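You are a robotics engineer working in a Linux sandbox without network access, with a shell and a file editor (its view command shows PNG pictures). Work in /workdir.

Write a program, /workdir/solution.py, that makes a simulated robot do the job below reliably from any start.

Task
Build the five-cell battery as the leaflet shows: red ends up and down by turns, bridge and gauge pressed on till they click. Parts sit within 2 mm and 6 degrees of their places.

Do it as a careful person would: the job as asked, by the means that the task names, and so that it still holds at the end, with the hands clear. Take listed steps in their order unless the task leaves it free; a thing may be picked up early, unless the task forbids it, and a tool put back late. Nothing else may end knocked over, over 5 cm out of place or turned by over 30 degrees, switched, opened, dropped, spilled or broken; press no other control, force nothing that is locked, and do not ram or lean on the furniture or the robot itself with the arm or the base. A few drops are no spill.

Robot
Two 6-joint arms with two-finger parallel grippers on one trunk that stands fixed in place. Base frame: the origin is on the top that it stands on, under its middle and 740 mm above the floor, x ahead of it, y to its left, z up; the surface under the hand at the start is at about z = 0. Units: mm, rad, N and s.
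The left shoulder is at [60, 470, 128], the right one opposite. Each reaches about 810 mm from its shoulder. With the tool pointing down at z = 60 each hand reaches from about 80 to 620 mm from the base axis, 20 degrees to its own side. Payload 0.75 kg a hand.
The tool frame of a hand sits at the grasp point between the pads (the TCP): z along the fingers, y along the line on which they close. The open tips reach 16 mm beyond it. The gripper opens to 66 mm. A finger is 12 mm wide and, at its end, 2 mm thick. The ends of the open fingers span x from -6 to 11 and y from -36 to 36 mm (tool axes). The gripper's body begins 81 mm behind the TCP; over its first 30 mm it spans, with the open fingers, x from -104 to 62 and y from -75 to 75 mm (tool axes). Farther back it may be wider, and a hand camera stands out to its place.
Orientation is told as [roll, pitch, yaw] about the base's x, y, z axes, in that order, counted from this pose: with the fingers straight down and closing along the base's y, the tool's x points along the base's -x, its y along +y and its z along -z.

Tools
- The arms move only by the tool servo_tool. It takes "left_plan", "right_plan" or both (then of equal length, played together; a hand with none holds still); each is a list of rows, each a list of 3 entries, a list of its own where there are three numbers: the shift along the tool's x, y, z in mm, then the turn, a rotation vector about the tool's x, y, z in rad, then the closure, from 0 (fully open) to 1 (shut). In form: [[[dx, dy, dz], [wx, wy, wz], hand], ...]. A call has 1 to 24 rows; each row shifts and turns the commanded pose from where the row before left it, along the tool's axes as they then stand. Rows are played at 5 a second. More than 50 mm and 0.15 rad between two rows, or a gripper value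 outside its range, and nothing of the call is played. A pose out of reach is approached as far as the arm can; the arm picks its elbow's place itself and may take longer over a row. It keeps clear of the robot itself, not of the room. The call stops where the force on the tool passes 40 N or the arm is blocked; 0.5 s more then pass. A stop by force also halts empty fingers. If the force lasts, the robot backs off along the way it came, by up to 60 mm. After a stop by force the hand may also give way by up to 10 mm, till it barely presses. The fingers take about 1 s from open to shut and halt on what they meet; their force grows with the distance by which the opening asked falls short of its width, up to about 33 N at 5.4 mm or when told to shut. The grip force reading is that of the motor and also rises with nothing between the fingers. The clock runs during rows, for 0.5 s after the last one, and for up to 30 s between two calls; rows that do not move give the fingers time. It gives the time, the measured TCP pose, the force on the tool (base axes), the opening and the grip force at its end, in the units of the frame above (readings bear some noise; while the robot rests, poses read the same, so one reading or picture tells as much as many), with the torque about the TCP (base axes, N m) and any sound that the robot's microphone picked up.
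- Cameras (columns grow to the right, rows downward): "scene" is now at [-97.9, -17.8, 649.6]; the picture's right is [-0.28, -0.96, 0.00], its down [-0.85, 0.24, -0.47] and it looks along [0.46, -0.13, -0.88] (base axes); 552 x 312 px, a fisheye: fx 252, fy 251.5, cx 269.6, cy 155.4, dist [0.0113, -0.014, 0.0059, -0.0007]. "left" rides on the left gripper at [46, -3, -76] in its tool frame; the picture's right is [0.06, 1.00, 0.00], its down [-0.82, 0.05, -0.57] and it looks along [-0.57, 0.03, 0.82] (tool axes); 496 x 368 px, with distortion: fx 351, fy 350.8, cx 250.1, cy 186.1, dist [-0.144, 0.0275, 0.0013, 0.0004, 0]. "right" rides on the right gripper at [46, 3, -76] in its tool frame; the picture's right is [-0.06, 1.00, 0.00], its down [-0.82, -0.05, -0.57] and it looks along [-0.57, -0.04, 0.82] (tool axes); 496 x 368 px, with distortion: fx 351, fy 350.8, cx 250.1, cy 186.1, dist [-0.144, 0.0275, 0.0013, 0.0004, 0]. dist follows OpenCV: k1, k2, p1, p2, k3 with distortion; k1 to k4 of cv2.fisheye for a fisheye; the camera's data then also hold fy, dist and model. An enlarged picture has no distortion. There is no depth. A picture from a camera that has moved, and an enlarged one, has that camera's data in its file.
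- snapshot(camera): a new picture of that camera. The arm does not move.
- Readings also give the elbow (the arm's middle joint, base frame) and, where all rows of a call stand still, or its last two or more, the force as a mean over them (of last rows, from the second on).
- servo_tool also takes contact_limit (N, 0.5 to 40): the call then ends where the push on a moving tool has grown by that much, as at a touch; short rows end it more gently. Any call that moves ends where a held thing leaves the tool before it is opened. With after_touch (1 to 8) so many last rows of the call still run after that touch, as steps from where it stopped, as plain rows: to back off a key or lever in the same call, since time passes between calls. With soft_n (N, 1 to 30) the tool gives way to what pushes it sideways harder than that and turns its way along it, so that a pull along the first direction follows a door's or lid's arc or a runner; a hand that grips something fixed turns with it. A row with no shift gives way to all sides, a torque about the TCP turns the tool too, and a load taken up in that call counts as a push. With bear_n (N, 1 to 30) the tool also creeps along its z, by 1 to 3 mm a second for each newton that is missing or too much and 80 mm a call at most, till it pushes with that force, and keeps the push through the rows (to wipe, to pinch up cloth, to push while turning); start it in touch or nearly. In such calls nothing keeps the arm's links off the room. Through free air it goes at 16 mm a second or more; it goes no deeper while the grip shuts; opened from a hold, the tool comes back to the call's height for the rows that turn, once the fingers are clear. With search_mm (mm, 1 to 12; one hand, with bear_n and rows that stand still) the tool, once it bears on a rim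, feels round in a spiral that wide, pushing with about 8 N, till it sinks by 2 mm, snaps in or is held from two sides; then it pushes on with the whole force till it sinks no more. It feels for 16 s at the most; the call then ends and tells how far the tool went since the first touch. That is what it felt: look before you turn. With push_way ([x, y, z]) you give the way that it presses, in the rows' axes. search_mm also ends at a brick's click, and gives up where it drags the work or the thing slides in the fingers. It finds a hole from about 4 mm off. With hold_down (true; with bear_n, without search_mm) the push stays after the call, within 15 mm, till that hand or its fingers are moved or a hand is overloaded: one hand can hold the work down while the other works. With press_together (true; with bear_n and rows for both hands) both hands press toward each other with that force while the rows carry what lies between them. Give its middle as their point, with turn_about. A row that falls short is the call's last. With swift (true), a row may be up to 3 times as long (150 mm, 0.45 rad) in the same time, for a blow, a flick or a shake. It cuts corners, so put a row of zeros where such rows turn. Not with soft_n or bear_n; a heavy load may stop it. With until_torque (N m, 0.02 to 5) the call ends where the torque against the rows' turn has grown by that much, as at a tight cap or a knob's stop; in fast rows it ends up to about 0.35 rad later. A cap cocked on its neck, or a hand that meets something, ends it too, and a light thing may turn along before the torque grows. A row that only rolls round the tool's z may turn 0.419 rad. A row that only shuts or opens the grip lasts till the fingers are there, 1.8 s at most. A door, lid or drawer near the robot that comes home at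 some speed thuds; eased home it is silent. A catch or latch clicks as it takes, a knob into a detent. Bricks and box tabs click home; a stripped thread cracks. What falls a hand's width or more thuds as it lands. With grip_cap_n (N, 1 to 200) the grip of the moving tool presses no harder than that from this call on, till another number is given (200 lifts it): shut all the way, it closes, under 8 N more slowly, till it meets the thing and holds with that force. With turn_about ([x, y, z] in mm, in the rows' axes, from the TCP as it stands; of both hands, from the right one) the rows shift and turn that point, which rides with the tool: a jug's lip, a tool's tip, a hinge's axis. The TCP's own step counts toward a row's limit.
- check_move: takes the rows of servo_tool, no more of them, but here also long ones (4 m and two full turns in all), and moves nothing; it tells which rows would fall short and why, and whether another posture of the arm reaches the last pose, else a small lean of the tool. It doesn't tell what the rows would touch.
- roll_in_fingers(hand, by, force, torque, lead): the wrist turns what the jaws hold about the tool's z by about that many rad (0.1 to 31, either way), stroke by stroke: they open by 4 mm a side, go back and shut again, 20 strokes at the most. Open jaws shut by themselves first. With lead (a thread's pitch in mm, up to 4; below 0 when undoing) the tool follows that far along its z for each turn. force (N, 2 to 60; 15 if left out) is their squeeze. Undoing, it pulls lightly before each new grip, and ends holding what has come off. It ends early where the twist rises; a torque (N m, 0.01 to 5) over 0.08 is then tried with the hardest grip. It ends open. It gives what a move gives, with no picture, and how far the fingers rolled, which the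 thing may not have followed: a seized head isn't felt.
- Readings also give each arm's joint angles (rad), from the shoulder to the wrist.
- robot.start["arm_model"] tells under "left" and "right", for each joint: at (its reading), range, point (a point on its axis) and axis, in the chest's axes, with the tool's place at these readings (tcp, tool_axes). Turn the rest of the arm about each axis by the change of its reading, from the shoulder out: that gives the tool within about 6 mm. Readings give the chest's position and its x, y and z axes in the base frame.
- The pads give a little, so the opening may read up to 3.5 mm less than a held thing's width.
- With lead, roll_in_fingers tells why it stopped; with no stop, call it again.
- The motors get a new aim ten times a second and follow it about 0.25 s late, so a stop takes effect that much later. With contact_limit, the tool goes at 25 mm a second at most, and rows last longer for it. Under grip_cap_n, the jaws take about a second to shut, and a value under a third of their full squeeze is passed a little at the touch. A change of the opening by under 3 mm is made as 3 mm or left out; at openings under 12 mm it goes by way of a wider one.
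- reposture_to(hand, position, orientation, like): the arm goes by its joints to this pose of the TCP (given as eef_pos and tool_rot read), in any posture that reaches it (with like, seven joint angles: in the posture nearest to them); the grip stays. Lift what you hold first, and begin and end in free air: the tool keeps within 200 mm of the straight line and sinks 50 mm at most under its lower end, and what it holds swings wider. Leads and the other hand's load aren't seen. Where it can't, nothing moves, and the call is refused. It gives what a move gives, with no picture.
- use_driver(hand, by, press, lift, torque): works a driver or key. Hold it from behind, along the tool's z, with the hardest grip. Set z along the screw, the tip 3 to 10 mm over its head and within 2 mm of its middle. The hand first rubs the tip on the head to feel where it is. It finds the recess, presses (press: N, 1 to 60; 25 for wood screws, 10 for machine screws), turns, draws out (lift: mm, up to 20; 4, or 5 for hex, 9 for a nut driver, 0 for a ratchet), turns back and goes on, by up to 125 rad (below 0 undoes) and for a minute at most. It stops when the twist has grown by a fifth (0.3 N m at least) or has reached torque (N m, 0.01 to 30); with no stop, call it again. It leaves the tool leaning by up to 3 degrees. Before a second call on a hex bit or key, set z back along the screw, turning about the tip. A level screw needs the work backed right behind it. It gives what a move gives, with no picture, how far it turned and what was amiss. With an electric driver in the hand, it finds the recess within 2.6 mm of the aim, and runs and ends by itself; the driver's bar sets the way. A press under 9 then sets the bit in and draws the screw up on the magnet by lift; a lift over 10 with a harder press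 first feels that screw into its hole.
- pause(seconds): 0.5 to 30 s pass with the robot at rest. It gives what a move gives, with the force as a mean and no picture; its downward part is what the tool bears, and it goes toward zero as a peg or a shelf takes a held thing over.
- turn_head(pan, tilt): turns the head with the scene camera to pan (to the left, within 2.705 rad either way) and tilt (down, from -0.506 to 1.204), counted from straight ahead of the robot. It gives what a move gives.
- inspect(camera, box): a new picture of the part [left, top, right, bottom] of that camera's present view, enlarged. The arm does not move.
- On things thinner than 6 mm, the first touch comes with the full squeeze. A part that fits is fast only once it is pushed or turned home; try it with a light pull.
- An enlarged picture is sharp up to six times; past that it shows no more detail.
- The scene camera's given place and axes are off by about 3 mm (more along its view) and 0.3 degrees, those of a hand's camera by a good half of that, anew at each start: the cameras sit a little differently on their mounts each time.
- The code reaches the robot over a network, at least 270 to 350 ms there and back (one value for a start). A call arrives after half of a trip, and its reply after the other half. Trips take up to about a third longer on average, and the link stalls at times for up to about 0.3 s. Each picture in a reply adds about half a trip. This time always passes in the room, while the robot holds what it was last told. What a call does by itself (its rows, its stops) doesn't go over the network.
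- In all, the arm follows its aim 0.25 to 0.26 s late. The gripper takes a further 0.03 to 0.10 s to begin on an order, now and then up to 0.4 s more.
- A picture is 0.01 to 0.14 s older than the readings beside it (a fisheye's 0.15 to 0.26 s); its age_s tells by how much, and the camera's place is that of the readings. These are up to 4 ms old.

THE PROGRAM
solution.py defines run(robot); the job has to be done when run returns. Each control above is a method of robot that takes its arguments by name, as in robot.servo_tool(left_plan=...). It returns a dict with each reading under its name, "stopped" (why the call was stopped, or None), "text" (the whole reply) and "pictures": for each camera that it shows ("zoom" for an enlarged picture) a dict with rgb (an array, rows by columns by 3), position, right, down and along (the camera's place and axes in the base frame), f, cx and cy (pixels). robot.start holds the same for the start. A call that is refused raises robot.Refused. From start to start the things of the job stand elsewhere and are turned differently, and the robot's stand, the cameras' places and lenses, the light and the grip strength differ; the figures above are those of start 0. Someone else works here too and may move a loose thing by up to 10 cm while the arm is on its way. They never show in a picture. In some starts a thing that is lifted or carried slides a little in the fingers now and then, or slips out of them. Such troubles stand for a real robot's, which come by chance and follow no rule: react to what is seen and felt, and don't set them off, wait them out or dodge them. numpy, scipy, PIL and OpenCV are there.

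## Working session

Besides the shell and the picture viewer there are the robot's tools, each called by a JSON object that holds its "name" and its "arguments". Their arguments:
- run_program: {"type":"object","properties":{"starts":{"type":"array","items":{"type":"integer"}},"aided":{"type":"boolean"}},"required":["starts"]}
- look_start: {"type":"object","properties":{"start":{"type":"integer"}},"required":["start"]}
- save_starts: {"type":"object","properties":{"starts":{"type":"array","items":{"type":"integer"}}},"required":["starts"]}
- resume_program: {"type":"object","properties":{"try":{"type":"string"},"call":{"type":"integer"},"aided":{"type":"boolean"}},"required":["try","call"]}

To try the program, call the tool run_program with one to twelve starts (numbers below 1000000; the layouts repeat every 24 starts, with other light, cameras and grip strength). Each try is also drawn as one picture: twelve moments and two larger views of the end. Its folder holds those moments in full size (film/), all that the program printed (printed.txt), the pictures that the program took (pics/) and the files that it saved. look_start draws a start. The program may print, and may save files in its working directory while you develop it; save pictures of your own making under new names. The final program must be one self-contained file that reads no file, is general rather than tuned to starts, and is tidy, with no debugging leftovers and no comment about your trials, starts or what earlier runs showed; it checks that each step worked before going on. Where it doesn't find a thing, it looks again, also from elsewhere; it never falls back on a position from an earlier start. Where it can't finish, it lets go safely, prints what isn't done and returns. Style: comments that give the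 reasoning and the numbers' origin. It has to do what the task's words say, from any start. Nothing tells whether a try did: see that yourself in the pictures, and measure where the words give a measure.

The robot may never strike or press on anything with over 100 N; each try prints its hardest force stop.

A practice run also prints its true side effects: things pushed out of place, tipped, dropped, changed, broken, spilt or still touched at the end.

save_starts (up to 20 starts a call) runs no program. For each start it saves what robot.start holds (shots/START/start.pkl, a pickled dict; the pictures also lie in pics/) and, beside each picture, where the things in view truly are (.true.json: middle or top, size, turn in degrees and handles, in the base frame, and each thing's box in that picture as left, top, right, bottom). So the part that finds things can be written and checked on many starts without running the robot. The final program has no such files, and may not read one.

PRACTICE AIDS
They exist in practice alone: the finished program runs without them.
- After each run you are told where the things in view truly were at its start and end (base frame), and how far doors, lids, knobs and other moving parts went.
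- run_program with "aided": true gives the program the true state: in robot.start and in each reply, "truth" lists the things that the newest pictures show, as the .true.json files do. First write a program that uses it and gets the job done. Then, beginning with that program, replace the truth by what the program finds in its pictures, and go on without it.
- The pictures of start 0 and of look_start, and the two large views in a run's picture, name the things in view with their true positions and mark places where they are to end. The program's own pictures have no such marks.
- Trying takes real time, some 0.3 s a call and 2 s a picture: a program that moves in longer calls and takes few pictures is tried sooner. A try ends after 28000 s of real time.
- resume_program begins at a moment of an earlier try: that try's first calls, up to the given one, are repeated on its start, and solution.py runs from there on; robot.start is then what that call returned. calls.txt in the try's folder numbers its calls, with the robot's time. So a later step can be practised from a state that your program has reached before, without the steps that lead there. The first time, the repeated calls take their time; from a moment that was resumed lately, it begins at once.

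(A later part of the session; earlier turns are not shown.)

```bash
cd /workdir; cat src/p6*.py src/p7*.py
```

```text
# ---------------------------------------------------------------- what is known, and how well

class Node:
    """A frame that hangs on another one, or on the bench. Its error is a twist in its own axes."""

    def __init__(self, number, kind=None):
        self.slot, self.kind = slice(6 * number, 6 * number + 6), kind
        self.parent = self.local = None             # no local pose: not found yet, or lost

    @property
    def found(self):
        return self.local is not None and (self.parent is None or self.parent.found)

    @property
    def pose(self):
        return self.parent.pose @ self.local if self.parent else self.local

    @property
    def skin(self):
        return apply(self.pose, self.kind.skin)

    def jacobian(self, size):
        rows = adjoint(inv(self.local)) @ self.parent.jacobian(size) if self.parent else np.zeros((6, size))
        rows[:, self.slot] += np.eye(6)
        return rows

    def correct(self, error):
        if self.local is not None:
            self.local = self.local @ step(error)


class Tool(Node):
    """The true tool frame. Its errors are the six angles by which the joints differ from their readings."""
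    found = True

    def __init__(self, number, arm):
        super().__init__(number)
        self.arm, self.offsets = arm, np.zeros(6)

    @property
    def joints(self):
        return self.arm.joints + self.offsets

    @property
    def pose(self):
        return tool_pose(self.joints)

    def jacobian(self, size):
        rows = np.zeros((6, size))
        rows[:, self.slot] = tool_slopes(self.joints)
        return rows

    def correct(self, error):
        self.offsets = self.offsets + error


class Belief:
    """One Kalman filter over the tool, the two cameras and all things."""

    def __init__(self, arm, kinds):
        self.tool, self.hand, self.head = Tool(0, arm), Node(1), Node(2)
        self.things = [Node(number, kind) for number, kind in enumerate(kinds, 3)]
        self.size = 6 * (3 + len(kinds))
        self.doubt = np.zeros((self.size, self.size))

    def put(self, node, parent, local, doubt):
        """Forget all about a node, and hang it up anew."""
        node.parent, node.local = parent, local
        self.doubt[node.slot], self.doubt[:, node.slot] = 0, 0
        self.loosen(node, doubt)

    def loosen(self, node, doubt):
        self.doubt[node.slot, node.slot] += doubt

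    def between(self, viewer, node):
        """The node's pose in the viewer's frame (None is the bench's), and how all errors bear on that."""
        if viewer is None:
            return node.pose, node.jacobian(self.size)
        pose = inv(viewer.pose) @ node.pose
        return pose, node.jacobian(self.size) - adjoint(inv(pose)) @ viewer.jacobian(self.size)

    def hand_over(self, node, parent):
        """From now on the node moves with this parent."""
        change = np.eye(self.size)
        node.local, change[node.slot] = self.between(parent, node)
        node.parent, self.doubt = parent, change @ self.doubt @ change.T

    def observe(self, jacobian, surprise, noise):
        gain = self.doubt @ jacobian.T @ np.linalg.inv(jacobian @ self.doubt @ jacobian.T + noise)
        keep = np.eye(self.size) - gain @ jacobian
        self.doubt = keep @ self.doubt @ keep.T + gain @ noise @ gain.T
        for node in (self.tool, self.hand, self.head, *self.things):
            node.correct((gain @ surprise)[node.slot])

    def absorb(self, jacobian, doubt, moved, information, floor):
        """Take in an edge fit that has `moved` a pose from its prior, whose covariance was `doubt`."""
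        strengths, ways = np.linalg.eigh(information)
        root = (ways * np.sqrt(np.maximum(strengths, 1e-9))).T
        alone = moved + np.linalg.solve(root.T @ root, np.linalg.solve(doubt, moved))     # without the prior's pull
        self.observe(root @ jacobian, root @ alone, np.eye(6) + root @ floor @ root.T)


# ---------------------------------------------------------------- looking

HEAD = -0.5, 1.0                    # pan and tilt that put the whole work area in the middle of the fisheye
AREA = (70, 520), (-630, 170)       # x and y between which the job's things are looked for
KINDS = [LEAFLET, BOARD, RACK, HOLDER, BRIDGE, SPACER, *[CELL] * 5, CARD, GAUGE]       # in the order of the search


def grid(xs, ys, gap, z=0):
    return np.array([(x, y, z) for x in np.arange(xs[0], xs[1] + 1, gap) for y in np.arange(ys[0], ys[1] + 1, gap)])


def in_area(point):
    return all(low < value < high for value, (low, high) in zip(point, AREA))


def resting(kind, rest, x, y, yaw, floor):
    """The pose of a thing that rests on a level floor with its middle over x, y."""
    pose = turn(z=yaw) @ rest
    middle, lowest = apply(pose, kind.middle), apply(pose, kind.corners)[:, 2].min()
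    return shift(x - middle[0], y - middle[1], 0 if kind.lean == LEVEL else floor - lowest) @ pose


def resting_doubt(kind, pose, across):
    """The covariance of such a pose."""
    return spread([across, across, 0.2 + 25 * kind.lean, kind.lean, kind.lean, 0.2], level_at(pose, kind.middle))


class Sight(Belief):
    """Finds the things with the head's camera, and keeps track of them with both cameras."""

    def __init__(self, robot, arm):
        super().__init__(arm, KINDS)
        self.robot, self.arm = robot, arm
        self.holder, self.bridge = self.things[3:5]
        robot.turn_head(pan=HEAD[0], tilt=HEAD[1])
        self.lens = {self.head: robot.snapshot(camera="scene")["pictures"]["scene"],
                     self.hand: robot.start["pictures"]["right"]}
        self.mount = inv(read_tool(robot.start)) @ camera_pose(self.lens[self.hand])
        # The errors are those that the robot's description names.
        self.doubt_joints()
        self.put(self.hand, self.tool, self.mount, spread([1.5] * 3 + [0.004] * 3))
        self.put(self.head, None, camera_pose(self.lens[self.head]), spread([3, 3, 5] + [0.005] * 3))
        self.white, self.last_joints = {}, arm.joints

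    def doubt_joints(self):
        self.put(self.tool, None, None, np.diag([0.02, 0.015, 0.015, 0.035, 0.035, 0.04]) ** 2)

    def known(self, *left_out):
        return [thing for thing in self.things if thing.found and thing not in left_out]

    def play(self, thing, by):
        """The covariance of a shift by about so many mm: between the pads, or along what the thing rests on."""
        if thing.parent is self.tool:
            return spread(by * np.array([1, 0.2, 1, 0.5 / thing.kind.radius, 0.045, 0.5 / thing.kind.radius]), inv(thing.local) @ shift(z=12))
        lean = thing.kind.lean
        return spread(by * np.array([1, 1, 2 * lean, 0.1 * lean, 0.1 * lean, 1 / thing.kind.radius]),
                      level_at(thing.pose, thing.kind.middle))

    def nudged(self, thing, by):
        self.loosen(thing, self.play(thing, by))

    def bodies(self, camera, things):
        view = inv(camera.pose)
        return [(thing.kind, view @ thing.pose) for thing in things]

    def photograph(self, camera, points, pitch=3):
        """An enlarged picture round these points, with the robot marked in it; None if they are out of view."""
        lens, seen = self.lens[camera], apply(inv(camera.pose), points)
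        size = np.array(lens["rgb"].shape[1::-1])
        aside = np.hypot(*seen[:, :2].T) + 1e-9
        angle = np.arctan2(aside, seen[:, 2])
        # Only a box is wanted, so both lenses are taken simply: the hand's lies between a pinhole and a fisheye.
        radius = angle if camera is self.head else (angle + np.tan(np.minimum(angle, 1.2))) / 2
        pixels = [lens["cx"], lens["cy"]] + seen[:, :2] * (lens["f"] * radius / aside)[:, None]
        pixels = pixels[((pixels > 0) & (pixels < size)).all(1)]
        if len(pixels) < 3:
            return None
        margin = 8 if camera is self.head else 30
        half = np.maximum(np.ptp(pixels, axis=0) / 2 + margin, size.max() / 12 if camera is self.head else size / 5)
        middle = (pixels.min(0) + pixels.max(0)) / 2
        box = np.r_[np.maximum(middle - half, 0), np.minimum(middle + half, size)]
        data = self.robot.inspect(camera="scene" if camera is self.head else "right", box=box.astype(int).tolist())["pictures"]["zoom"]
        if camera is self.hand:     # the arm may have crept on since its last reading
            self.arm.joints = joints_for(camera_pose(data) @ inv(self.mount))
        # The joints' errors change a little with the posture: by some mrad for a radian.
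        self.loosen(self.tool, np.eye(6) * (2e-3 ** 2 * np.linalg.norm(self.arm.joints - self.last_joints)))
        self.last_joints = self.arm.joints
        picture = Picture(data, self.white.get(camera, 128), pitch)
        self.hide_robot(picture, camera)
        if camera not in self.white:
            self.white[camera] = self.table_colour(picture, camera)
            hidden, picture = picture.hidden, Picture(data, self.white[camera], pitch)
            picture.hidden = hidden
        return picture

    def table_colour(self, picture, camera):
        """Most of the work area is bare table, so the median of what shows of it is the table's colour."""
        pixels = picture.pixels(apply(inv(camera.pose), grid((100, 400), (-330, 150), 8)))
        column, row = pixels[picture.shows(pixels)].astype(int).T
        return np.median(picture.rgb[row, column], axis=0)

    def hide_robot(self, picture, camera):
        view, tool = inv(camera.pose), self.tool.pose
        pieces = [apply(tool, piece) for side in (1, -1) for piece in finger(side, self.arm.opening)]
        margin = 1.5
        if camera is self.head:
            _, upper, fore, rolled, _, _ = links(self.tool.joints)
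            limbs = [upper[:3, 3], apply(upper, (0, 0, UPPER_ARM[2])), fore[:3, 3], rolled[:3, 3]]
            pieces += [apply(tool, piece) for piece in HAND]
            pieces += [np.vstack([ends[0] + 42 * BALL, ends[1] + 42 * BALL]) for ends in zip(limbs, limbs[1:])]
            for tier in ARM_BASE:
                picture.hide(apply(view, tier.skin))
            # Until the hand's camera has seen the bench, the arm's place is known only roughly.
            margin = 3 + 250 * np.sqrt(np.diag(self.doubt)[self.tool.slot].max())
        for piece in pieces:
            picture.hide(apply(view, (piece[:, None] + margin * BALL).reshape(-1, 3)))

    def measure(self, picture, camera, thing, reach=10, may_have_moved=True):
        """Fit a thing to a picture. True if it is about where it should be, False if not, None if it hardly shows."""
        prior, jacobian = self.between(camera, thing)
        bodies = self.bodies(camera, [thing] + self.known(thing))
        points = visible_edges(picture, bodies).points
        if len(points) < 15 or agreement(picture, bodies)[1].sum() < 40:
            return None
        plain, floor = len(points) > len(thing.kind.rims) / 8, model_error(prior, points)
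        doubt = jacobian @ self.doubt @ jacobian.T + floor
        merit, fit = best_fit(picture, bodies, doubt, reach)
        if merit < GOOD and plain and may_have_moved and thing.parent in (None, self.tool):
            # It may have slipped or been pushed. Only a clearly better fit is believed.
            play = self.play(thing, 6)
            afresh = best_fit(picture, bodies, doubt + play, 10)
            if afresh[0] > max(merit + 0.08, 0.7 if thing.parent else GOOD):
                self.loosen(thing, play)
                (merit, fit), doubt = afresh, doubt + play
        # In front of the black holder or fingers, the card's black chips tell nothing.
        if merit < FAIR or (not (thing.kind is CARD and thing.parent) and mistaken(picture, bodies, fit.pose)):
            return False if plain else None
        # Where many edges are not met, some that are met are the wrong ones.
        floor *= (1 + 10 * max(0, 0.85 - fit.quality)) ** 2
        self.absorb(jacobian, doubt, twist(inv(prior) @ fit.pose), fit.information, floor)
        return True

    def find(self, thing, camera, overview):
        """Look for a thing at every patch of its main colour that nothing known explains, the largest first."""
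        kind, eye, others = thing.kind, camera.pose, self.bodies(camera, self.known())
        free = unexplained(overview, others)
        count, _, stats, middles = cv2.connectedComponentsWithStats(np.uint8(free & (overview.paints == kind.colours[0])))
        areas, best = stats[:, cv2.CC_STAT_AREA], (FAIR, None, None)
        for patch in sorted(range(1, count), key=lambda n: -areas[n])[:8]:
            ray = overview.rays(middles[[patch]] * overview.pitch)
            way = eye[:3, :3] @ ray[0]
            spot = eye[:3, 3] + way * (20 - eye[2, 3]) / way[2]
            if best[0] < GOOD and areas[patch] > kind.radius / 8 and (in_area(spot) or kind is LEAFLET):
                picture = self.photograph(camera, spot + 1.4 * kind.radius * BALL)
                places = [(spot, self.floor_under(spot[None])[0])]
                behind = eye[:3, 3] + way * min(cast(others, ray)[0][0], 1e4)
                if behind[2] > 15 and kind.lean > 0.1 and in_area(behind):      # it may lie on top of what is there
                    places.append((behind + way * 9 / way[2], behind[2]))
                for place in places if picture else ():
                    best = max(best, (*self.search(kind, camera, picture, *place), picture), key=first)
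        _, pose, picture = best
        if picture is not None:
            self.put(thing, None, pose, resting_doubt(kind, pose, 20))
            if not self.measure(picture, camera, thing, 4):
                thing.local = None
            elif kind.lean > 0.1:
                self.settle(thing)

    def search(self, kind, camera, picture, spot, floor):
        """Try every way of resting and every yaw near a spot; gives the merit and the pose of the best."""
        view, others = inv(camera.pose), self.bodies(camera, self.known())
        free = unexplained(picture, others)

        def slid(pose, across):
            score, seen = slide(picture, free, kind, view @ pose, resting_doubt(kind, pose, across))
            return score, inv(view) @ seen

        def fitted(pose, reach):
            """A fit counts for less where most of it is out of view, hidden, or explained by other things."""
            seen = view @ pose
            merit, fit = rated_fit(picture, [(kind, seen)] + others, seen, resting_doubt(kind, pose, 10), reach)
            if fit is None:
                return 0, pose
            whole, shown = (sketch(picture, [(kind, fit.pose)] + more)[1] == 0 for more in ([], others))
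            share = picture.shows(picture.pixels(apply(fit.pose, kind.skin))).mean() / 0.8
            return merit * min(1, share, (shown & free).sum() / (0.65 * whole.sum() + 1)), inv(view) @ fit.pose

        best = 0, None
        for rest, odds in kind.rests:
            if best[0] > 0.95 * odds:
                break
            yaws = circle(48 if kind.radius > 60 else 24)
            tries = [slid(resting(kind, rest, *spot[:2], yaw, floor), kind.radius / 5) for yaw in yaws]
            peaks = [this for k, this in enumerate(tries) if this[0] >= max(tries[k - 1][0], tries[k + 1 - len(yaws)][0])]
            merit, pose = max((fitted(slid(pose, 5)[1], 10) for _, pose in sorted(peaks, key=first)[-4:]), key=first)
            if kind.lean > 0.1 and 0.4 < merit < 0.9:     # it may lean on a board's edge
                pivot = frame(origin=apply(pose, kind.middle))
                leans = [pivot @ turn(0.35 * np.cos(way), 0.35 * np.sin(way)) @ inv(pivot) @ pose for way in circle(8)]
                merit, pose = max((merit + 0.02, pose), *(fitted(lean, 5) for lean in leans), key=first)
            best = max(best, (merit * odds, pose), key=first)
        if best[0] > FAIR and mistaken(picture, [(kind, view @ best[1])] + others, view @ best[1]):
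            return max((fitted(best[1] @ turned, 5) for turned in LOOK_ALIKES[kind]), key=first)
        return best

    def floor_under(self, points):
        """The height of the table, or of a board or plate, under each point."""
        floor = np.zeros(len(points))
        for board in self.known():
            if board.kind in (BOARD, RACK, HOLDER):
                plate = board.kind.prisms[0]
                floor[(abs(apply(inv(board.pose), points)[:, :2] - plate.middle) < plate.half - 1).all(1)] = BASE_TOP
        return floor

    def touches(self, thing, gap):
        """Take in that a thing touches what it seemed to be so far above. That tells its distance better than its size."""
        up = thing.pose[2, :3]
        self.observe(np.r_[up, np.cross(thing.kind.middle, up)][None] @ thing.jacobian(self.size), [-gap], np.eye(1) * 0.6 ** 2)

    def settle(self, thing):
        """A loose thing near the table or a board lies on it."""
        gap = (thing.skin[:, 2] - self.floor_under(thing.skin)).min()
        if gap < 10:
            self.touches(thing, gap)

    def check(self, thing):
        """Measure a thing with the head's camera; it is lost if that shows it to be gone."""
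        picture = self.photograph(self.head, thing.skin)
        verdict = picture and self.measure(picture, self.head, thing)
        if verdict is False:
            thing.local = None
        return verdict

    def survey(self, camera, kind=None):
        """Search the camera's whole view for all that is missing, or for that of one kind."""
        missing = [thing for thing in self.things if thing.local is None and kind in (None, thing.kind)]
        overview = missing and self.photograph(camera, grid(*AREA, 30), pitch=2)
        for thing in missing if overview else ():
            self.find(thing, camera, overview)
```

```bash
cd /workdir; cat src/p8*.py
```

```text
# ---------------------------------------------------------------- planning

Grip = namedtuple("Grip", "pose width")         # the tool's pose in the part's frame, and the part's width there
PAD = 2.5, 16                       # x of the fingers' middle and z of their tips, in the tool's frame
SAFE = 25                           # the room that is kept on long moves
BACK_OFF = 45                       # from a grip to the pose from which it is looked at
STEEPEST = np.radians(57)           # a flatter tool has its camera on the table
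REGRIP = 3                          # the cost of putting a part down on the way; a plain grip in the open costs 0.2


def grips(points, width, bite, angles, across=np.eye(4)):
    """Grips that close along the part's y (turned by `across`) at these points, with the tips `bite` beyond them.

    The angles, in degrees about the closing line, count from a hand that comes down the part's z.
    """
    return [Grip(shift(*point) @ across @ turn(y=np.radians(angle)) @ DOWN @ turn(z=half) @ shift(-PAD[0], 0, bite - PAD[1]), width)
            for point, angle, half in product(points, angles, (0, np.pi))]


LENGTHWISE, EDGEWISE = turn(z=np.pi / 2), turn(x=np.pi / 2)
GRIPS = {
    # Only the top 6.5 mm of the card, its ends and a gap of 18 mm in its middle are free of chips.
    CARD: (grips([(0, 0, 14.5)], 1.6, 5, (0, 20, -20, 35, -35))
           + grips([(22, 0, 16.5)], 1.6, 3, (20,)) + grips([(-22, 0, 16.5)], 1.6, 3, (-20,))),
    # A tip that leans on a lying cell clears the table by 2 mm.
    CELL: (grips([(0, 0, 20)], 18, 4, (0, 15, 37, 45, 53, 90)) + grips([(0, 0, -20)], 18, 4, (180, 165, 143, 135, 127, 90))
           + grips([(0, 0, 0)], 18, 4, (90, 70, 110)) + grips([(0, 0, 27), (0, 0, -27)], 18, 4, (90,))),
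    SPACER: grips([(x, 0, 0) for x in (0, -24, 24)], 28, 2.5, (0,)),
    BRIDGE: grips([(x, 0, 0) for x in (0, -24, 24)], 32, 4.5, (0,)),
    # The gauge's lowest 5.2 mm go into the socket.
    GAUGE: (grips([(0, 0, 3)], 17.8, 3.5, (0,)) + grips([(0, 0, 3)], 34, 3.5, (0,), LENGTHWISE)
            + grips([(0, 0, 3)], 17.8, 2, (20, 37)) + grips([(0, 0, 3)], 34, 2, (20, 37, 50), LENGTHWISE)
            + grips([(0, 0, 0)], 17.8, 2.5, (20, 45, 90, 135, 160, 180))
            + grips([(0, 0, 0)], 34, 2.5, (20, 45, 70, 90, 110, 135, 160, 180), LENGTHWISE)
            + grips([(0, 0, 0)], 17.4, 2.5, (0, 25, -25, 45, -45), EDGEWISE))}
# The turns that leave a part as it was.
SYMMETRIES = {kind: np.array([turn(z=angle) for angle in circle(count)])
              for kind, count in ((CARD, 1), (CELL, 24), (SPACER, 2), (BRIDGE, 1), (GAUGE, 2))}
# The gauge is so small and light that the pads turn it square to them from this far off, in rad.
SKEWS = {GAUGE: (0, 0.2, -0.2, 0.4, -0.4)}


def hull_points():
    """Points on the hand, the side of the finger that each belongs to, and the radius that closes the gaps between them."""
    pieces = [(piece, side, 10 if k else 4) for side in (1, -1) for k, piece in enumerate(finger(side, 0))]
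    pieces += [(piece, 0, 15) for piece in HAND]
    rows = np.array([(*point, side, (gap - 4) / 2) for piece, side, gap in pieces for point in studded(piece, gap)])
    return rows[:, :3], rows[:, 3:4] * (0, 0.5, 0), rows[:, 4]


HULL, HULL_SIDES, HULL_RADII = hull_points()


def room(points, radii, obstacles, enough):
    """The least gap between these balls and the obstacles, which are (kind, pose)."""
    gap = enough
    for kind, pose in obstacles:
        own = (points - pose[:3, 3]) @ pose[:3, :3]
        near = (abs(own - kind.middle) - kind.half).max(1) - radii < gap
        if near.any():
            gap = min(gap, (kind.distance(own[near]) - radii[near]).min())
    return gap


def off_limits(tool, enough):
    """About how far the hand is from the zone round the arm's base which the robot keeps it out of, however shut it is."""
    return room(apply(tool, HULL + WIDE * HULL_SIDES), 0 * HULL_RADII, [(KEEP_OUT, np.eye(4))], enough)


def clearance(joints, opening, obstacles, enough, load=np.zeros((0, 3))):
    """The room round the elbow, the forearm, the hand and the points of its load.

    All is taken 2 mm higher than it is, since a fingertip that just clears a top is in no danger.
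    """
    frames = links(joints)
    arm = [apply(frames[1], (0, 0, UPPER_ARM[2])), *np.linspace(frames[2][:3, 3], frames[4][:3, 3], 8)]
    points = np.vstack([arm, apply(frames[5], np.vstack([HULL + opening * HULL_SIDES, load]))])
    points[:, 2] += 2
    radii = np.r_[[48] * len(arm), HULL_RADII, np.zeros(len(load))]
    # The zone round the base is known to about 10 mm; within that, the robot itself is asked.
    return min(room(points, radii, obstacles, enough), (points[:, 2] - radii).min(), off_limits(frames[5], enough) + 12)


# Swerves for a long move: the shoulder lifts the hand and the elbow draws it in or out; failing these, all joints help.
BULGES = [*[(0, -up - inward, inward, 0, 0, 0) for up in (0, 0.1, 0.2, 0.35, 0.5) for inward in (0, -0.2, 0.3)],
          *np.random.default_rng(0).normal((0, -0.2, 0, 0, 0, 0), 0.25, (60, 6))]


def free_way(start, goal, opening, obstacles, load):
    """The first arch that has the safe room, or else the one that lacks the least share of it.

    Toward the ends, where things are near anyway, the room may narrow by 1 mm for every 6 mm of the way.
    """
    best = np.inf, None
    for bulge in BULGES:
        way = arch(start, goal, bulge, 12 + int(3 * stride(start, goal) + 20 * np.linalg.norm(bulge)))
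        gaps = np.array([clearance(joints, opening, obstacles, SAFE, load) for joints in way])
        gone = np.cumsum([0] + [48 * stride(a, b) for a, b in zip(way, way[1:])])
        wanted = np.minimum(SAFE, np.minimum(gaps[0] + gone / 6, gaps[-1] + (gone[-1] - gone) / 6))
        best = min(best, (((wanted - gaps - 2) / np.maximum(wanted, 3)).max(), way), key=first)
        if best[0] < 0.1:
            break
    if best[0] > 0.85:
        raise Trouble("there is no free way for the hand")
    return best[1]


def strain(tools):
    """What poses of the tool cost by themselves: by their lean, and by joints near their ends."""
    lean, slant = np.arccos(np.clip(-tools[..., 2, 2], -1, 1)), tools[..., 2, 1]
    joints = joints_for(np.array([tools, tools @ shift(z=-BACK_OFF), lifted(tools, 35)]))
    spare = spare_turn(joints)
    cost = 2 * lean ** 2 + 8 * slant ** 2 + np.exp(-abs(spare[0]) / 0.12).sum(-1) + 0.03 * joints[0, ..., 5] ** 2
    # The fingers have to close about level.
    return np.where((lean < STEEPEST) & (abs(slant) < 0.45) & (spare.min((0, -1)) > 0), cost, np.inf)


def tightness(tool, width, obstacles):
    """What it costs that the open hand comes near other things, at a grip and on its way there."""
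    gap = min(clearance(joints_for(tool @ shift(z=-back)), width + 5, obstacles, 10) + back / 12 for back in (0, 12, 28, BACK_OFF))
    return np.inf if gap < -1.5 else 6 * (np.exp(-gap / 2.5) - np.exp(-4))


def free_spots(obstacles):
    """The x and y of the two freest spots in front of the robot."""
    spots = grid((140, 320), (-330, 0), 20, 9)
    merit = np.array([room(spot[None], np.zeros(1), obstacles, 90) for spot in spots])
    merit -= 0.05 * np.linalg.norm(spots - (200, -200, 9), axis=1)
    best = spots[merit.argmax()]
    return best[:2], spots[np.argmax(merit - 1e3 * (np.linalg.norm(spots - best, axis=1) < 70)), :2]


def stopovers(kind, obstacles):
    """The poses in which a part can be put down there."""
    return [resting(kind, rest, x, y, yaw, 0) for x, y in free_spots(obstacles) for rest, odds in kind.rests if odds == 1
            for yaw in circle(1 if kind is CELL and abs(rest[2, 2]) > 0.5 else 12)]


def skewed(pose, angle):
    """The pose of a thing after it has turned on the spot."""
    return frame(turn(z=angle)[:3, :3] @ pose[:3, :3], pose[:3, 3])


Move = namedtuple("Move", "cost skew grip target final")


def best_move(kind, pose, goal, obstacles, reluctance, held=None):
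    """The first move of the cheapest way for a part to its goal, maybe by stopovers, where it is gripped anew.

    `held` is the grip that the part is in already. With no goal, any stopover will do. The dear checks, of
    tightness and of the caller's `reluctance` to have the tool at a pose, are made only on ways that look best.
    """
    options, symmetries = GRIPS[kind] + [held] * bool(held), SYMMETRIES[kind]
    skews = (0,) if held else SKEWS.get(kind, (0,))
    stops = stopovers(kind, obstacles) if goal is None or kind is not CARD else []      # the card would fall over
    places = np.array([skewed(pose, skew) for skew in skews] + stops + [goal] * (goal is not None))[:, None] @ symmetries
    tools = places[:, None] @ np.array([grip.pose for grip in options])[:, None]
    cost = strain(tools) + 0.1                          # by place, grip and symmetry
    unchecked, sources = np.ones(cost.shape, bool), len(skews)
    ends = np.arange(sources, len(places)) if goal is None else np.array([len(places) - 1])
    weight = np.where(np.isin(np.arange(len(places)), ends), 2, 1)       # the last placing has to be the surest
    cost *= weight[:, None, None]
    # A grip far from the middle lets a part swing.
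    swing = np.array([0.03 * np.linalg.norm(apply(grip.pose, (PAD[0], 0, 12))[:2]) for grip in options])
    cost[:sources] += 8 * np.abs(skews)[:, None, None] + swing[:, None]
    if held:
        cost[0], cost[0, -1], unchecked[0] = np.inf, 0, False
    while True:
        least = cost.min(2)
        takes = least + np.where(np.arange(len(options)) < len(GRIPS[kind]), 0, np.inf)
        takes[0] = least[0]
        carries = takes[:, None] + least[None] + REGRIP     # from, to, grip
        carries[:, :sources] = np.inf
        totals, before, _ = dijkstra(carries.min(2), indices=range(sources), return_predecessors=True, min_only=True)
        way = [ends[totals[ends].argmin()]]
        if np.isinf(totals[way[0]]):
            return Move(np.inf, 0, None, None, False)
        while way[0] >= sources:
            way.insert(0, before[way[0]])
        stances = [(place, grip, cost[place, grip].argmin())
                   for leg in zip(way, way[1:]) for grip in [carries[leg].argmin()] for place in leg]
        doubtful = [stance for stance in stances if unchecked[stance]]
        if not doubtful:
            (source, grip, symmetry), (place, _, turned) = stances[:2]
            grip = Grip(symmetries[symmetry] @ options[grip].pose, options[grip].width)
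            return Move(totals[way[-1]], skews[source], grip, places[place, turned], len(way) == 2 and goal is not None)
        for stance in doubtful:
            extra = tightness(tools[stance], options[stance[1]].width, obstacles)
            cost[stance] += weight[stance[0]] * (extra + reluctance(tools[stance]) if np.isfinite(extra) else extra)
            unchecked[stance] = False
```

```bash
cd /workdir; cat src/p9*.py
```

```text
# ---------------------------------------------------------------- the job

# The leaflet's steps: each part's pose in the holder (the gauge's in the bridge), how deep it goes in,
# and how well it has to be aimed: to about a third of what the chamfers catch.
Step = namedtuple("Step", "name kind seat depth aim clicks", defaults=[False])
STEPS = [Step("the card", CARD, shift(0, -28, 25), 18.6, 0.5),
         *[Step(f"a cell, red end up, in socket {k + 1}", CELL, shift(*SOCKETS[k], 38.6), 19.7, 0.7) for k in (0, 2, 4)],
         *[Step(f"a cell, red end down, in socket {k + 1}", CELL, shift(*SOCKETS[k], 38.6) @ OVERTURNED, 19.7, 0.7) for k in (1, 3)],
         Step("the spacer", SPACER, shift(z=52.3), 28.7, 0.7),
         Step("the bridge", BRIDGE, shift(z=78.6), 6, 0.6, clicks=True),
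         Step("the gauge", GAUGE, shift(z=15.7), 5.2, 0.45, clicks=True)]
ABOVE_ALL = 140                     # a height of the TCP at which the fingers clear the finished battery
PARK = shift(300, -480, 260) @ DOWN                 # from here the arm hides nothing from the head's camera
TOUCH, PRESS = 6, 31                # N: just over the joints' friction, and the most that a push fit takes
SPRING = 3                          # N/mm: how the arm gives way
WIGGLES = 1.5, 2, 2.5               # radii of the circles that free a part from a rim, about a chamfer's width
PATIENCE = 30                       # setbacks in all


class Job:
    def __init__(self, robot):
        self.arm = Arm(robot)
        if robot.start["left_eef_pos"][1] < 300:        # the left hand would be in the way, and in the view
            robot.reposture_to(hand="left", position=[330, 430, 260], orientation=[0, 0, 0], like=[0, 0, 0, 1.6, 0, 1.6, 0])
        self.sight = Sight(robot, self.arm)
        self.tool, self.holder = self.sight.tool, self.sight.holder
        self.held, self.calibrated = None, False
        self.fast = {}              # by step: the parts that have clicked home, and those locked in under them
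        self.setbacks = 0           # since the last step that was finished
        self.dice = np.random.default_rng(0)

    # ------------------------------------------------------------ moving

    def obstacles(self, *left_out):
        return ([(thing.kind, thing.pose) for thing in self.sight.known(self.held, *left_out)]
                + [(kind, np.eye(4)) for kind in FIXTURES])

    def straight(self, tool, pace=0.2, **options):
        """Move the true tool along a line to this pose."""
        start = self.tool.pose
        move = twist(inv(start) @ tool)
        way = joints_for(np.array([start @ step(share * move) for share in np.linspace(0, 1, 8)]))
        self.arm.follow(paced(way - self.tool.offsets, pace), **options)

    def travel(self, tool, opening=None):
        """Swing over to this pose by the joints, in an arch as low as the things in between allow."""
        load = apply(self.held.local, self.held.kind.skin) if self.held else np.zeros((0, 3))
        way = free_way(self.tool.joints, joints_for(tool), max(self.arm.opening, opening or 0), self.obstacles(), load)
        self.arm.follow(paced(way - self.tool.offsets, 0.75), opening)

    def home_in(self, tool, within, tries, point=(0, 0, 0)):
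        """Correct the tool till this point of it is where it should be, sideways above all. The joints stick, so that takes some tries."""
        for _ in range(tries):
            if np.linalg.norm((apply(self.tool.pose, point) - apply(tool, point)) * (1, 1, 0.3)) < within:
                break
            self.straight(tool)

    def lower(self, tool, height, force, rim=None):
        """Go down toward a pose, from this height over it and past it, till the tool pushes with this force or a catch clicks.

        The force reading bears the joints' friction, so it is averaged with what the arm tells as a spring.
        Parts stick on chamfers: one that is stopped early, at the height `rim` or under it, is wiggled so that it slides on.
        """
        clicks, wiggles, aim, push = self.arm.clicks, list(WIGGLES), height, 0
        while aim > -force / SPRING - 6 and self.arm.push < PRESS and self.arm.clicks == clicks:
            if push < force:
                aim -= np.clip((force - push) / SPRING, 1.2, 2.5)
                self.straight(lifted(tool, aim), 0.1, free=False)
            elif rim and wiggles and 4 < height < rim + 4.5:
                radius = wiggles.pop(0)
                self.note("wiggle", height)
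                way = [shift(radius * np.cos(angle), radius * np.sin(angle), aim) @ tool for angle in circle(16)]
                self.arm.follow(list(joints_for(np.array(way + [lifted(tool, aim)] * 2)) - self.tool.offsets), free=False)
            else:
                break
            height = self.tool.pose[2, 3] - tool[2, 3]
            push = (self.arm.push + SPRING * (height - aim)) / 2

    def ease(self):
        """Take the push off the tool, so that it does not jump when the fingers open."""
        self.straight(self.tool.pose, free=False)

    def withdraw(self):
        """Get out from between the things, and out of the head camera's view."""
        if not self.held and self.arm.closure == 1:
            self.arm.grip(min(WIDE, self.arm.opening + 7))
        if self.tool.pose[2, 3] < ABOVE_ALL:
            self.straight(lifted(self.tool.pose, 35) if self.held else self.tool.pose @ shift(z=-30), 0.3, free=False)
            self.straight(lifted(self.tool.pose, max(0, ABOVE_ALL - self.tool.pose[2, 3])), 0.5)
        self.travel(PARK)

    # ------------------------------------------------------------ looking

    def look(self, *things, head=True):
        """Measure things with the hand's camera and the head's: True for those in place, False if gone, else None."""
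        verdicts = dict.fromkeys(things)
        for camera in [self.sight.head] * head + [self.sight.hand]:
            picture = self.sight.photograph(camera, np.vstack([thing.skin for thing in things]))
            for thing in verdicts if picture else ():
                # Once the holder, or a part in it, has been recognised, it has not been pushed away.
                may_have_moved = thing is self.held or not any(verdicts[other] for other in things if other is not self.held)
                verdict = self.sight.measure(picture, camera, thing, may_have_moved=may_have_moved)
                if verdict or verdicts[thing] is None:
                    verdicts[thing] = verdict
        return verdicts

    def confirm(self, part):
        """Measure a loose part from close by. If it is not there as it was, it may at least still be in view."""
        if not self.look(part, head=False)[part]:
            part.local = None
            self.sight.survey(self.sight.hand)
            raise Trouble(f"the {part.kind.name} is not where it was")

    def viewpoint(self, point, distance, roll):
        """A pose that has the hand's camera looking at a point, with plenty of room and the wrist rolled about so."""
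        obstacles, poses = self.obstacles(), []
        for yaw, pitch in product(circle(16), (0, 0.3)):
            # The camera is 46 mm beside the TCP and 76 mm behind it; at a slant of 1 in 2 it sees past the fingers.
            pose = shift(*point) @ turn(z=yaw) @ turn(y=pitch) @ DOWN @ shift(distance / 2 - 46, 0, 76 - distance)
            joints = joints_for(pose)
            if spare_turn(joints).min() > 0:
                poses.append((abs(joints[5] - roll) - clearance(joints, WIDE, obstacles, 45) / 10, pose))
        return min(poses, key=first, default=(0, PARK))[1]

    def calibrate(self):
        """Look at the holder from three sides, which shows the errors of the joints and of the cameras."""
        self.calibrated = False
        self.sight.doubt_joints()
        for roll in (0, -1.3, 1.3):
            self.travel(self.viewpoint(apply(self.holder.pose, (0, 0, 20)), 215, roll))
            if self.sight.check(self.holder) is False or not self.look(self.holder, *self.built(), head=False)[self.holder]:
                raise Trouble("the holder is not where it was")
        self.calibrated = True

    def seek(self, kind):
        """The things of this kind that are not built in yet; if none is known, the bench is searched from all sides."""
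        def spare():
            return [thing for thing in self.sight.known(*self.built()) if thing.kind is kind]

        for spot in grid((170, 370), (-520, 80), 200):
            if spare():
                break
            self.travel(self.viewpoint(spot, 300, 0), None if self.held else WIDE)
            self.sight.survey(self.sight.head)
            self.sight.survey(self.sight.hand)
        if not spare():
            raise Trouble(f"the {kind.name} cannot be found")
        return spare()

    def take_stock(self):
        """Look the whole bench over: check what is known, and search for what is missing, first in its own place."""
        sight = self.sight
        for thing in sight.things:
            if thing.found and thing is not self.held and thing not in self.fast.values():
                sight.nudged(thing, 0.5 if thing.parent else 3)
                sight.check(thing)
        if self.calibrated:
            sight.survey(sight.head, HOLDER)
        for stage in STEPS if self.calibrated and self.holder.found else ():
            lost = [thing for thing in sight.things if thing.kind is stage.kind and thing.local is None]
            if lost and not self.seated(stage):
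                self.presume(lost[0], stage, 1)
                if not (sight.check(lost[0]) and self.seated(stage)):
                    lost[0].local = None
            if not self.done(stage):
                break
        sight.survey(sight.head)
        self.seek(HOLDER)

    # ------------------------------------------------------------ what is done

    def base(self, stage):
        return self.sight.bridge if stage.kind is GAUGE else self.holder

    def presume(self, part, stage, within):
        """Take a part to be in this step's place, within so many mm."""
        self.sight.put(part, self.base(stage), stage.seat, spread(within * np.array([1, 1, 1, 0.03, 0.03, 0.03])))

    def seated(self, stage):
        """The part that is in this step's place, if any. One that has missed it is off by more than is allowed here."""
        if stage.name in self.fast:
            return self.fast[stage.name]
        for part in self.sight.known(self.held) if self.base(stage).found else ():
            for turned in SYMMETRIES[part.kind] if part.kind is stage.kind else ():
                error = twist(inv(self.base(stage).pose @ stage.seat @ turned) @ part.pose)
                if np.hypot(*error[:2]) < 3.5 and abs(error[2]) < 2.5 + stage.depth / 6 and np.linalg.norm(error[3:]) < 0.22:
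                    return part
        return None

    def done(self, stage):
        return stage.name in self.fast or (not stage.clicks and self.seated(stage) is not None)

    def built(self):
        return [self.seated(stage) for stage in STEPS if self.done(stage)]

    def clicked(self, stage, part):
        self.fast.update({step.name: self.seated(step) for step in STEPS if self.done(step)}, **{stage.name: part})

    # ------------------------------------------------------------ handling

    def reluctance(self, tool):
        """A pose near the base has to be allowed, if possible with 6 mm to spare. After setbacks, other grips get their turn."""
        cost = self.dice.uniform(0, max(0, self.setbacks - 1))
        if off_limits(tool, 20) == 20:
            return cost
        inward = SHOULDER[:2] - tool[:2, 3]
        for margin, more in ((6, 0), (1, 4)):
            joints = joints_for(shift(*inward * margin / np.hypot(*inward)) @ tool)
            if self.arm.reaches(tool_pose(joints - self.tool.offsets)):
                return cost + more
        return np.inf

    def plan(self, part, stage):
        """The next move for a part toward this step's place; with no step, toward any free spot."""
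        goal = stage and self.base(stage).pose @ stage.seat
        held = Grip(inv(part.local), self.arm.load) if part is self.held else None
        return best_move(part.kind, part.pose, goal, self.obstacles(part), self.reluctance, held)

    def choose(self, stage):
        """The part for this step, and its first move. One that has fallen onto the holder goes first."""
        def rank(part):
            return HOLDER.distance(apply(inv(self.holder.pose), part.skin)).min() > 8, round(-part.pose[2, 2] * stage.seat[2, 2])

        for _, parts in groupby(sorted(self.seek(stage.kind), key=rank), rank):
            part, move = min(((part, self.plan(part, stage)) for part in parts), key=lambda choice: choice[1].cost)
            if move.grip:
                return part, move
        raise Trouble(f"no grip reaches the {stage.kind.name}")

    def pick(self, part, move):
        sight, grip = self.sight, move.grip
        width = grip.width + 18 * abs(move.skew)

        def tool_at(back):
            return skewed(part.pose, move.skew) @ grip.pose @ shift(z=-back)

        def opening():
            """As much room between the fingers and the part as they have on their far sides."""
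            joints, obstacles = joints_for(tool_at(0)), self.obstacles(part)
            return width + 2 * max((8, 6, 4, 2.5), key=lambda gap: min(gap, clearance(joints, width + 2 * gap, obstacles, 10)))

        self.travel(tool_at(BACK_OFF), max(opening(), 14))
        sight.nudged(part, 2.5)
        self.confirm(part)
        if np.isinf(tightness(tool_at(0), grip.width, self.obstacles(part))):
            raise Trouble(f"the {part.kind.name} has to be gripped in another way")
        self.straight(tool_at(18), opening=opening())
        self.confirm(part)
        self.home_in(tool_at(18), 1, 3)
        try:
            self.straight(tool_at(0), 0.1, contact_limit=12)
            self.home_in(tool_at(0), 1.3, 1)
        except Halted:      # the tips may have touched the top that the part lies on
            if np.linalg.norm(self.tool.pose[:3, 3] - tool_at(0)[:3, 3]) > 3.5:
                raise
        self.arm.grip(0)
        if not grip.width - 4 < self.arm.opening < width + 2:
            raise Trouble(f"the fingers missed the {part.kind.name}")
        self.held, self.arm.load = part, grip.width
        part.local = part.local @ inv(part.pose) @ skewed(part.pose, move.skew)
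        sight.hand_over(part, self.tool)
        # The pads centre the part and turn it square to them. Then they give by 1 mm; less means that it is wedged askew.
        askew = max(0, self.arm.opening + 0.7 - grip.width) / 8
        sight.loosen(part, spread([1, 3, 1, 0.06 + askew, 0.03 + askew, 0.1 + askew], grip.pose @ shift(z=12)))
        local, jacobian = sight.between(self.tool, part)
        square = [1, 3, 5]
        sight.observe((adjoint(inv(grip.pose)) @ jacobian)[square], -twist(local @ grip.pose)[square],
                      np.diag([0.5, 0.02 + askew, 0.02 + askew + abs(move.skew) / 3]) ** 2)
        self.straight(lifted(self.tool.pose, 35), 0.3, free=False)

    def look_at_load(self, slide, *others):
        """Measure the held part, which may have slid between the pads by about so many mm, and what it is to go on."""
        self.sight.nudged(self.held, slide)
        seen = self.look(*others, self.held)
        if others and seen[others[-1]] is False:
            raise Trouble(f"the {others[-1].kind.name} is not where it was")
        return seen[self.held]

    def release(self):
        self.ease()
        part, width = self.held, self.arm.load
        self.held = self.arm.load = None
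        self.sight.hand_over(part, None)
        self.arm.grip(max(width + 7, 13))
        self.straight(self.tool.pose @ shift(z=-BACK_OFF), 0.3, free=False)

    def put_down(self, target):
        part = self.held
        self.travel(lifted(target, 35) @ inv(part.local))
        height = 6 if self.look_at_load(2) else 35
        self.straight(lifted(target, height) @ inv(part.local))
        self.lower(target @ inv(part.local), height, TOUCH - 1)
        self.release()
        self.sight.nudged(part, 3)
        self.sight.settle(part)
        self.confirm(part)

    def set_aside(self):
        """Put the held part on a free spot. If it cannot rest there as it is held, it is let go as it touches the table."""
        part = self.held
        target = self.plan(part, None).target
        if target is None:
            target = resting(part.kind, DOWN @ part.local, *free_spots(self.obstacles())[0], 0, 0)
        self.put_down(target)

    def insert(self, stage, target):
        """Aim the held part from just over its place and feel it in; where it stands on the rim, look again and aim anew."""
        part, base = self.held, self.base(stage)
        seat, clicks = inv(base.pose) @ target, self.arm.clicks
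        nose = apply(inv(seat), (*seat[:2, 3], apply(seat, part.kind.corners)[:, 2].min()))

        def tool_at(height):
            return lifted(base.pose @ seat, height) @ inv(part.local)

        def height():
            return part.pose[2, 3] - (base.pose @ seat)[2, 3]

        def level():
            return np.linalg.norm(twist(inv(base.pose @ seat) @ part.pose)[3:]) < 0.1

        def look(slide):
            if not self.look_at_load(slide, self.holder, base) and slide > 1:
                self.set_aside()
                raise Trouble(f"the {part.kind.name} did not show in the fingers")
            if np.isinf(strain(tool_at(0)) + tightness(tool_at(0), self.arm.load, self.obstacles())):
                raise Trouble(f"the {part.kind.name} has shifted too far in the fingers")

        self.travel(tool_at(stage.depth + 28))
        look(2)
        for _ in range(4):
            self.straight(tool_at(stage.depth + 7), free=False)
            self.sight.nudged(self.holder, 0.5)
            look(0.5)
            self.home_in(tool_at(stage.depth + 2.5), stage.aim, 8, apply(part.local, nose))
            self.note("aim", apply(inv(base.pose @ seat) @ part.pose, nose) - nose)
            self.lower(tool_at(0), stage.depth + 2.5, TOUCH, rim=stage.depth)
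            self.note("height", height(), apply(inv(base.pose @ seat) @ part.pose, nose) - nose)
            if stage.clicks and self.arm.clicks == clicks and height() < 0.75 * stage.depth:
                self.lower(tool_at(0), height(), PRESS)
            if self.arm.clicks > clicks or (not stage.clicks and height() < stage.depth / 2):
                break
            self.sight.nudged(self.holder, 1)
            look(1)
            self.note("height after look", height(), apply(inv(base.pose @ seat) @ part.pose, nose) - nose)
            if level() and height() < stage.depth / 2:
                break
            if level() and -min(4.5, stage.depth / 4) < height() - stage.depth < 4.5:
                self.sight.touches(part, height() - stage.depth + 0.4)      # on the rim, or a little down its chamfer
                self.note("on the rim", apply(inv(base.pose @ seat) @ part.pose, nose) - nose)
        else:
            raise Trouble(f"{stage.name} does not go in")
        if stage.clicks and self.arm.clicks > clicks:
            self.clicked(stage, part)
        self.release()
        self.verify(stage, part)

    def press(self, stage):
        """Press a part that lies in its place home, with the tips of the shut fingers."""
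        part, clicks = self.seated(stage), self.arm.clicks
        top = part.kind.prisms[0].z[1]
        tips = np.array([shift(z=top) @ turn(z=yaw) @ DOWN @ shift(-PAD[0], 0, -PAD[1]) for yaw in (0, np.pi)])
        tip = tips[strain(part.pose @ tips).argmin()]
        self.travel(lifted(part.pose @ tip, 25), 0)
        if not self.look(self.holder, part)[part]:
            raise Trouble(f"{stage.name} is not where it was")
        self.home_in(lifted(part.pose @ tip, 8), 1, 4)
        self.lower(part.pose @ tip, 8, PRESS)
        if self.arm.clicks > clicks:
            self.clicked(stage, part)
        self.straight(lifted(self.tool.pose, BACK_OFF), 0.3, free=False)
        self.arm.grip(30)
        if not self.done(stage):
            raise Trouble(f"{stage.name} did not click")
        self.verify(stage, part)

    def verify(self, stage, part):
        """See that the part is in its place, and that those before it still are."""
        self.presume(part, stage, 1.5)
        self.sight.nudged(self.holder, 1)
        loose = [thing for thing in self.built() if thing not in self.fast.values()]
        seen = self.look(self.holder, self.base(stage), *loose, part)
        self.note("seat error", twist(inv(self.base(stage).pose @ stage.seat) @ part.pose))
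        if not seen[part] or self.seated(stage) is not part or False in map(seen.get, loose):
            raise Trouble(f"not all is in its place after {stage.name}")
        self.presume(part, stage, 0.3)

    def note(self, *what):
        pass

    def carry_out(self, stage):
        for _ in range(5):          # the longest way has three stopovers and a press
            if self.held and self.held.kind is not stage.kind:
                self.set_aside()
            if self.seated(stage) and self.setbacks % 3 < 2:      # what does not click is taken out now and then
                self.press(stage)
            else:
                if not self.held:
                    self.pick(*self.choose(stage))
                move = self.plan(self.held, stage)
                if move.final:
                    self.insert(stage, move.target)
                elif move.grip:
                    self.put_down(move.target)
                else:
                    self.set_aside()
            if self.done(stage):
                self.setbacks = 0
                return
        raise Trouble(f"{stage.name} does not get to its place")

    def build(self):
        """Work through the steps. After any trouble, stand back, take stock and go on from what is really there."""
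        for attempt in range(PATIENCE):
            with self.troubles_noted():
                if attempt:
                    self.withdraw()
                self.take_stock()
                if not self.calibrated or (self.setbacks % 4 == 3 and not self.held):
                    self.calibrate()
                for stage in STEPS:
                    if not self.done(stage):
                        self.carry_out(stage)
                    if stage.kind is CARD:      # in the shadow of the cells it cannot be told from the black holder
                        self.fast[stage.name] = self.seated(stage)
                break

    def finish(self):
        """Put down what is still held, take the hand away, and tell how far the job got."""
        for _ in range(3):
            with self.troubles_noted():
                if self.held:
                    self.withdraw()
                    self.set_aside()
                self.withdraw()
                break
        missing = [stage.name for stage in STEPS if not self.done(stage)]
        print(f"Not in place: {'; '.join(missing)}." if missing else "The battery is built; bridge and gauge have clicked.")

    @contextmanager
    def troubles_noted(self):
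        try:
            yield
        except (Trouble, self.arm.robot.Refused, np.linalg.LinAlgError) as trouble:
            print(f"A setback: {trouble}.")
            self.setbacks += 1
            if isinstance(trouble, Dropped):
                self.held.local = self.held = self.arm.load = None


def run(robot):
    job = Job(robot)
    job.build()
    job.finish()
```

```bash
cd /workdir; cat ov.sh; ./ov.sh $(cd runs; ls -d 030*) | cut -c1-260; ls tmp | head -50; ls runs/030_start35
```

```text
#!/bin/bash
for r in "$@"; do echo -n "$r: "; grep -E "DO (pick|put_down|press|set_aside)|TROUBLE (A|Not)|NOTE (wiggle|height [0-9-])|WAY| False |leant" runs/$r/log.txt | sed -E 's/^.*DO pick (..)[a-z]*@.*/|\1/; s/^.*DO put_down.*/pd/; s/^.*DO (press|set_aside).*/\1/; s/^.*NOTE height (-?[0-9]+\.[0-9]).*/\1/; s/^.*NOTE wiggle.*/w/; s/ c[0-9]+ / /; s/TROUBLE A setback//; s/ +/ /g; s/ q0.*//' | cut -c1-100 | tr '\n' ' '; echo; done
030_start30: |ca 0.3 |ce 0.6 |ce pd 208s WAY tried 18 gaps [20 25 25 25 25 25 25 25 25 25 25 25 25 25 25] |ce 238s WAY tried 18 gaps [ 6 25 25 25 25 25 25 25 25 25 25 25 25 25 25 15] 0.3 |ce pd |ce -0.3 |ce 0.6 |ce 0.5 |sp 0.4 |br 1.1 |ga w 1.2 
030_start31: |ca 0.8 |ce -0.0 |ce 0.4 |ce 0.1 |ce 299s WAY tried 16 gaps [15 25 25 25 25 25 25 25 25 25 25 25 25 25 25 20 11 7 5] 0.9 |ce 362s WAY tried 40 gaps [17 25 25 25 25 25 25 25 25 25 25 25 25 25 25 25 25 25 25 6] 0.1 |sp 0.4 |br 0.8 |ga 525s #161 hand
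030_start33: |ca 0.8 |ce 0.3 |ce 0.1 |ce -0.5 |ce 303s WAY tried 18 gaps [15 25 25 25 25 25 25 25 25 25 25 25 25 25 25 25 25 25 25 6] w w w -0.0 |ce 390s WAY tried 18 gaps [13 25 25 25 25 25 25 25 25 25 25 25 25 25 12] 0.2 |sp 0.9 |br 1.3 |ga pd |ga 2.0 
030_start34: |ca 2.8 |ce w -0.7 |ce pd |ce w -1.0 |ce pd |ce -0.2 |ce 1.4 |ce 1.1 |sp -0.3 |br 0.0 |ga 2.7 
030_start35: |ca 0.8 |ce pd |ce 0.2 |ce pd |ce -0.0 |ce pd |ce 477s WAY tried 67 gaps [ 9 11 16 22 25 25 25 25 25 25 25 25 25 25 24 11] -0.6 |ce 0.6 |ce 620s WAY tried 17 gaps [14 22 25 25 25 25 25 25 25 23 24 25 25 25 25 25 25 25 25 11 6] 0.9 |sp 0.5 |br -0.0
030_start37: |ca 2.9 |ce 1.5 |ce 0.9 |ce pd |ce 0.3 |ce 379s WAY tried 26 gaps [20 25 25 25 25 25 25 25 25 25 25 25 25 25 25 25 8] 3.2 |ce 438s WAY tried 26 gaps [12 25 25 25 25 25 25 25 25 25 25 25 25 25 8] 1.4 |sp 0.6 |br 0.5 |ga 1.5 
030_start38: |ca -0.1 |ce pd |ce 0.0 |ce -0.3 |ce pd |ce -0.5 |ce 415s WAY tried 54 gaps [12 25 25 25 25 25 25 25 25 25 25 25 25 25 7] 0.4 |ce 479s WAY tried 21 gaps [12 25 25 25 25 25 25 25 25 25 25 25 25 25 22 6] 0.2 |sp 0.3 |br -0.1 |ga 3.2 
030_start39: |ca 0.6 |ce pd |ce 0.0 |ce w -0.5 |ce pd 309s WAY tried 18 gaps [24 25 25 25 25 25 25 25 25 25 25 25 25 25 25] |ce w -1.3 |ce 0.3 |ce 0.5 |sp 1.3 |br 1.0 |ga 1.4 
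030_start40: |ca 0.7 |ce -0.9 |ce pd |ce -0.3 |ce pd |ce -0.5 |ce w -0.2 |ce 0.2 |sp -0.0 |br 0.6 |ga 1.0 
030_start41: |ca -0.3 |ce 0.4 |ce -0.8 |ce pd |ce -0.3 |ce w w w 2.7 |ce 0.5 |sp 0.0 |br 0.3 |ga pd |ga 0.8 
030_start46: |ca w -0.5 |ce -0.0 |ce 0.4 |ce w 0.0 |ce 348s WAY tried 26 gaps [14 25 25 25 25 25 25 25 25 25 25 25 25 25 25 24 8] 0.0 |ce 412s WAY tried 26 gaps [14 25 25 25 25 25 25 25 25 25 25 25 25 25 25 25 10] 0.6 |sp 0.7 |br 1.2 |ga w w 1.9 
030_start48: |ca 1.6 |ce 0.4 |ce 0.1 |ce 0.1 |ce 303s WAY tried 45 gaps [17 25 25 25 25 25 25 25 25 25 25 25 25 25 25 25] 0.9 |ce 366s WAY tried 26 gaps [16 25 25 25 25 25 25 25 25 25 25 25 25 25 24 6] 0.3 |sp 0.4 |br 1.0 |ga -3.3 
a.png
b.png
c.png
dq.py
e1.py
e2.py
e_hold.py
ex1.py
ex2.py
ex3.py
ex4.py
fit1.pkl
leaf.py
m0.png
m1.png
nfw.py
p1.txt
p2.txt
pv.py
regress.py
s1.txt
s2.txt
surv0.pkl
surv1.pkl
surv10.pkl
surv11.pkl
surv12.pkl
surv13.pkl
surv14.pkl
surv15.pkl
surv16.pkl
surv17.pkl
surv18.pkl
surv19.pkl
surv2.pkl
surv20.pkl
surv21.pkl
surv22.pkl
surv23.pkl
surv3.pkl
surv4.pkl
surv5.pkl
surv6.pkl
surv7.pkl
surv8.pkl
surv9.pkl
w.sh
calls.txt
film
film.png
log.txt
pics
printed.txt
shots.pkl
solution.py
state_c181.pkl
state_c27.pkl
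state_c287.pkl
state_c370.pkl
state_c407.pkl
state_c445.pkl
state_c484.pkl
state_c517.pkl
state_c532.pkl
state_c540.pkl
state_c602.pkl
state_c65.pkl
```

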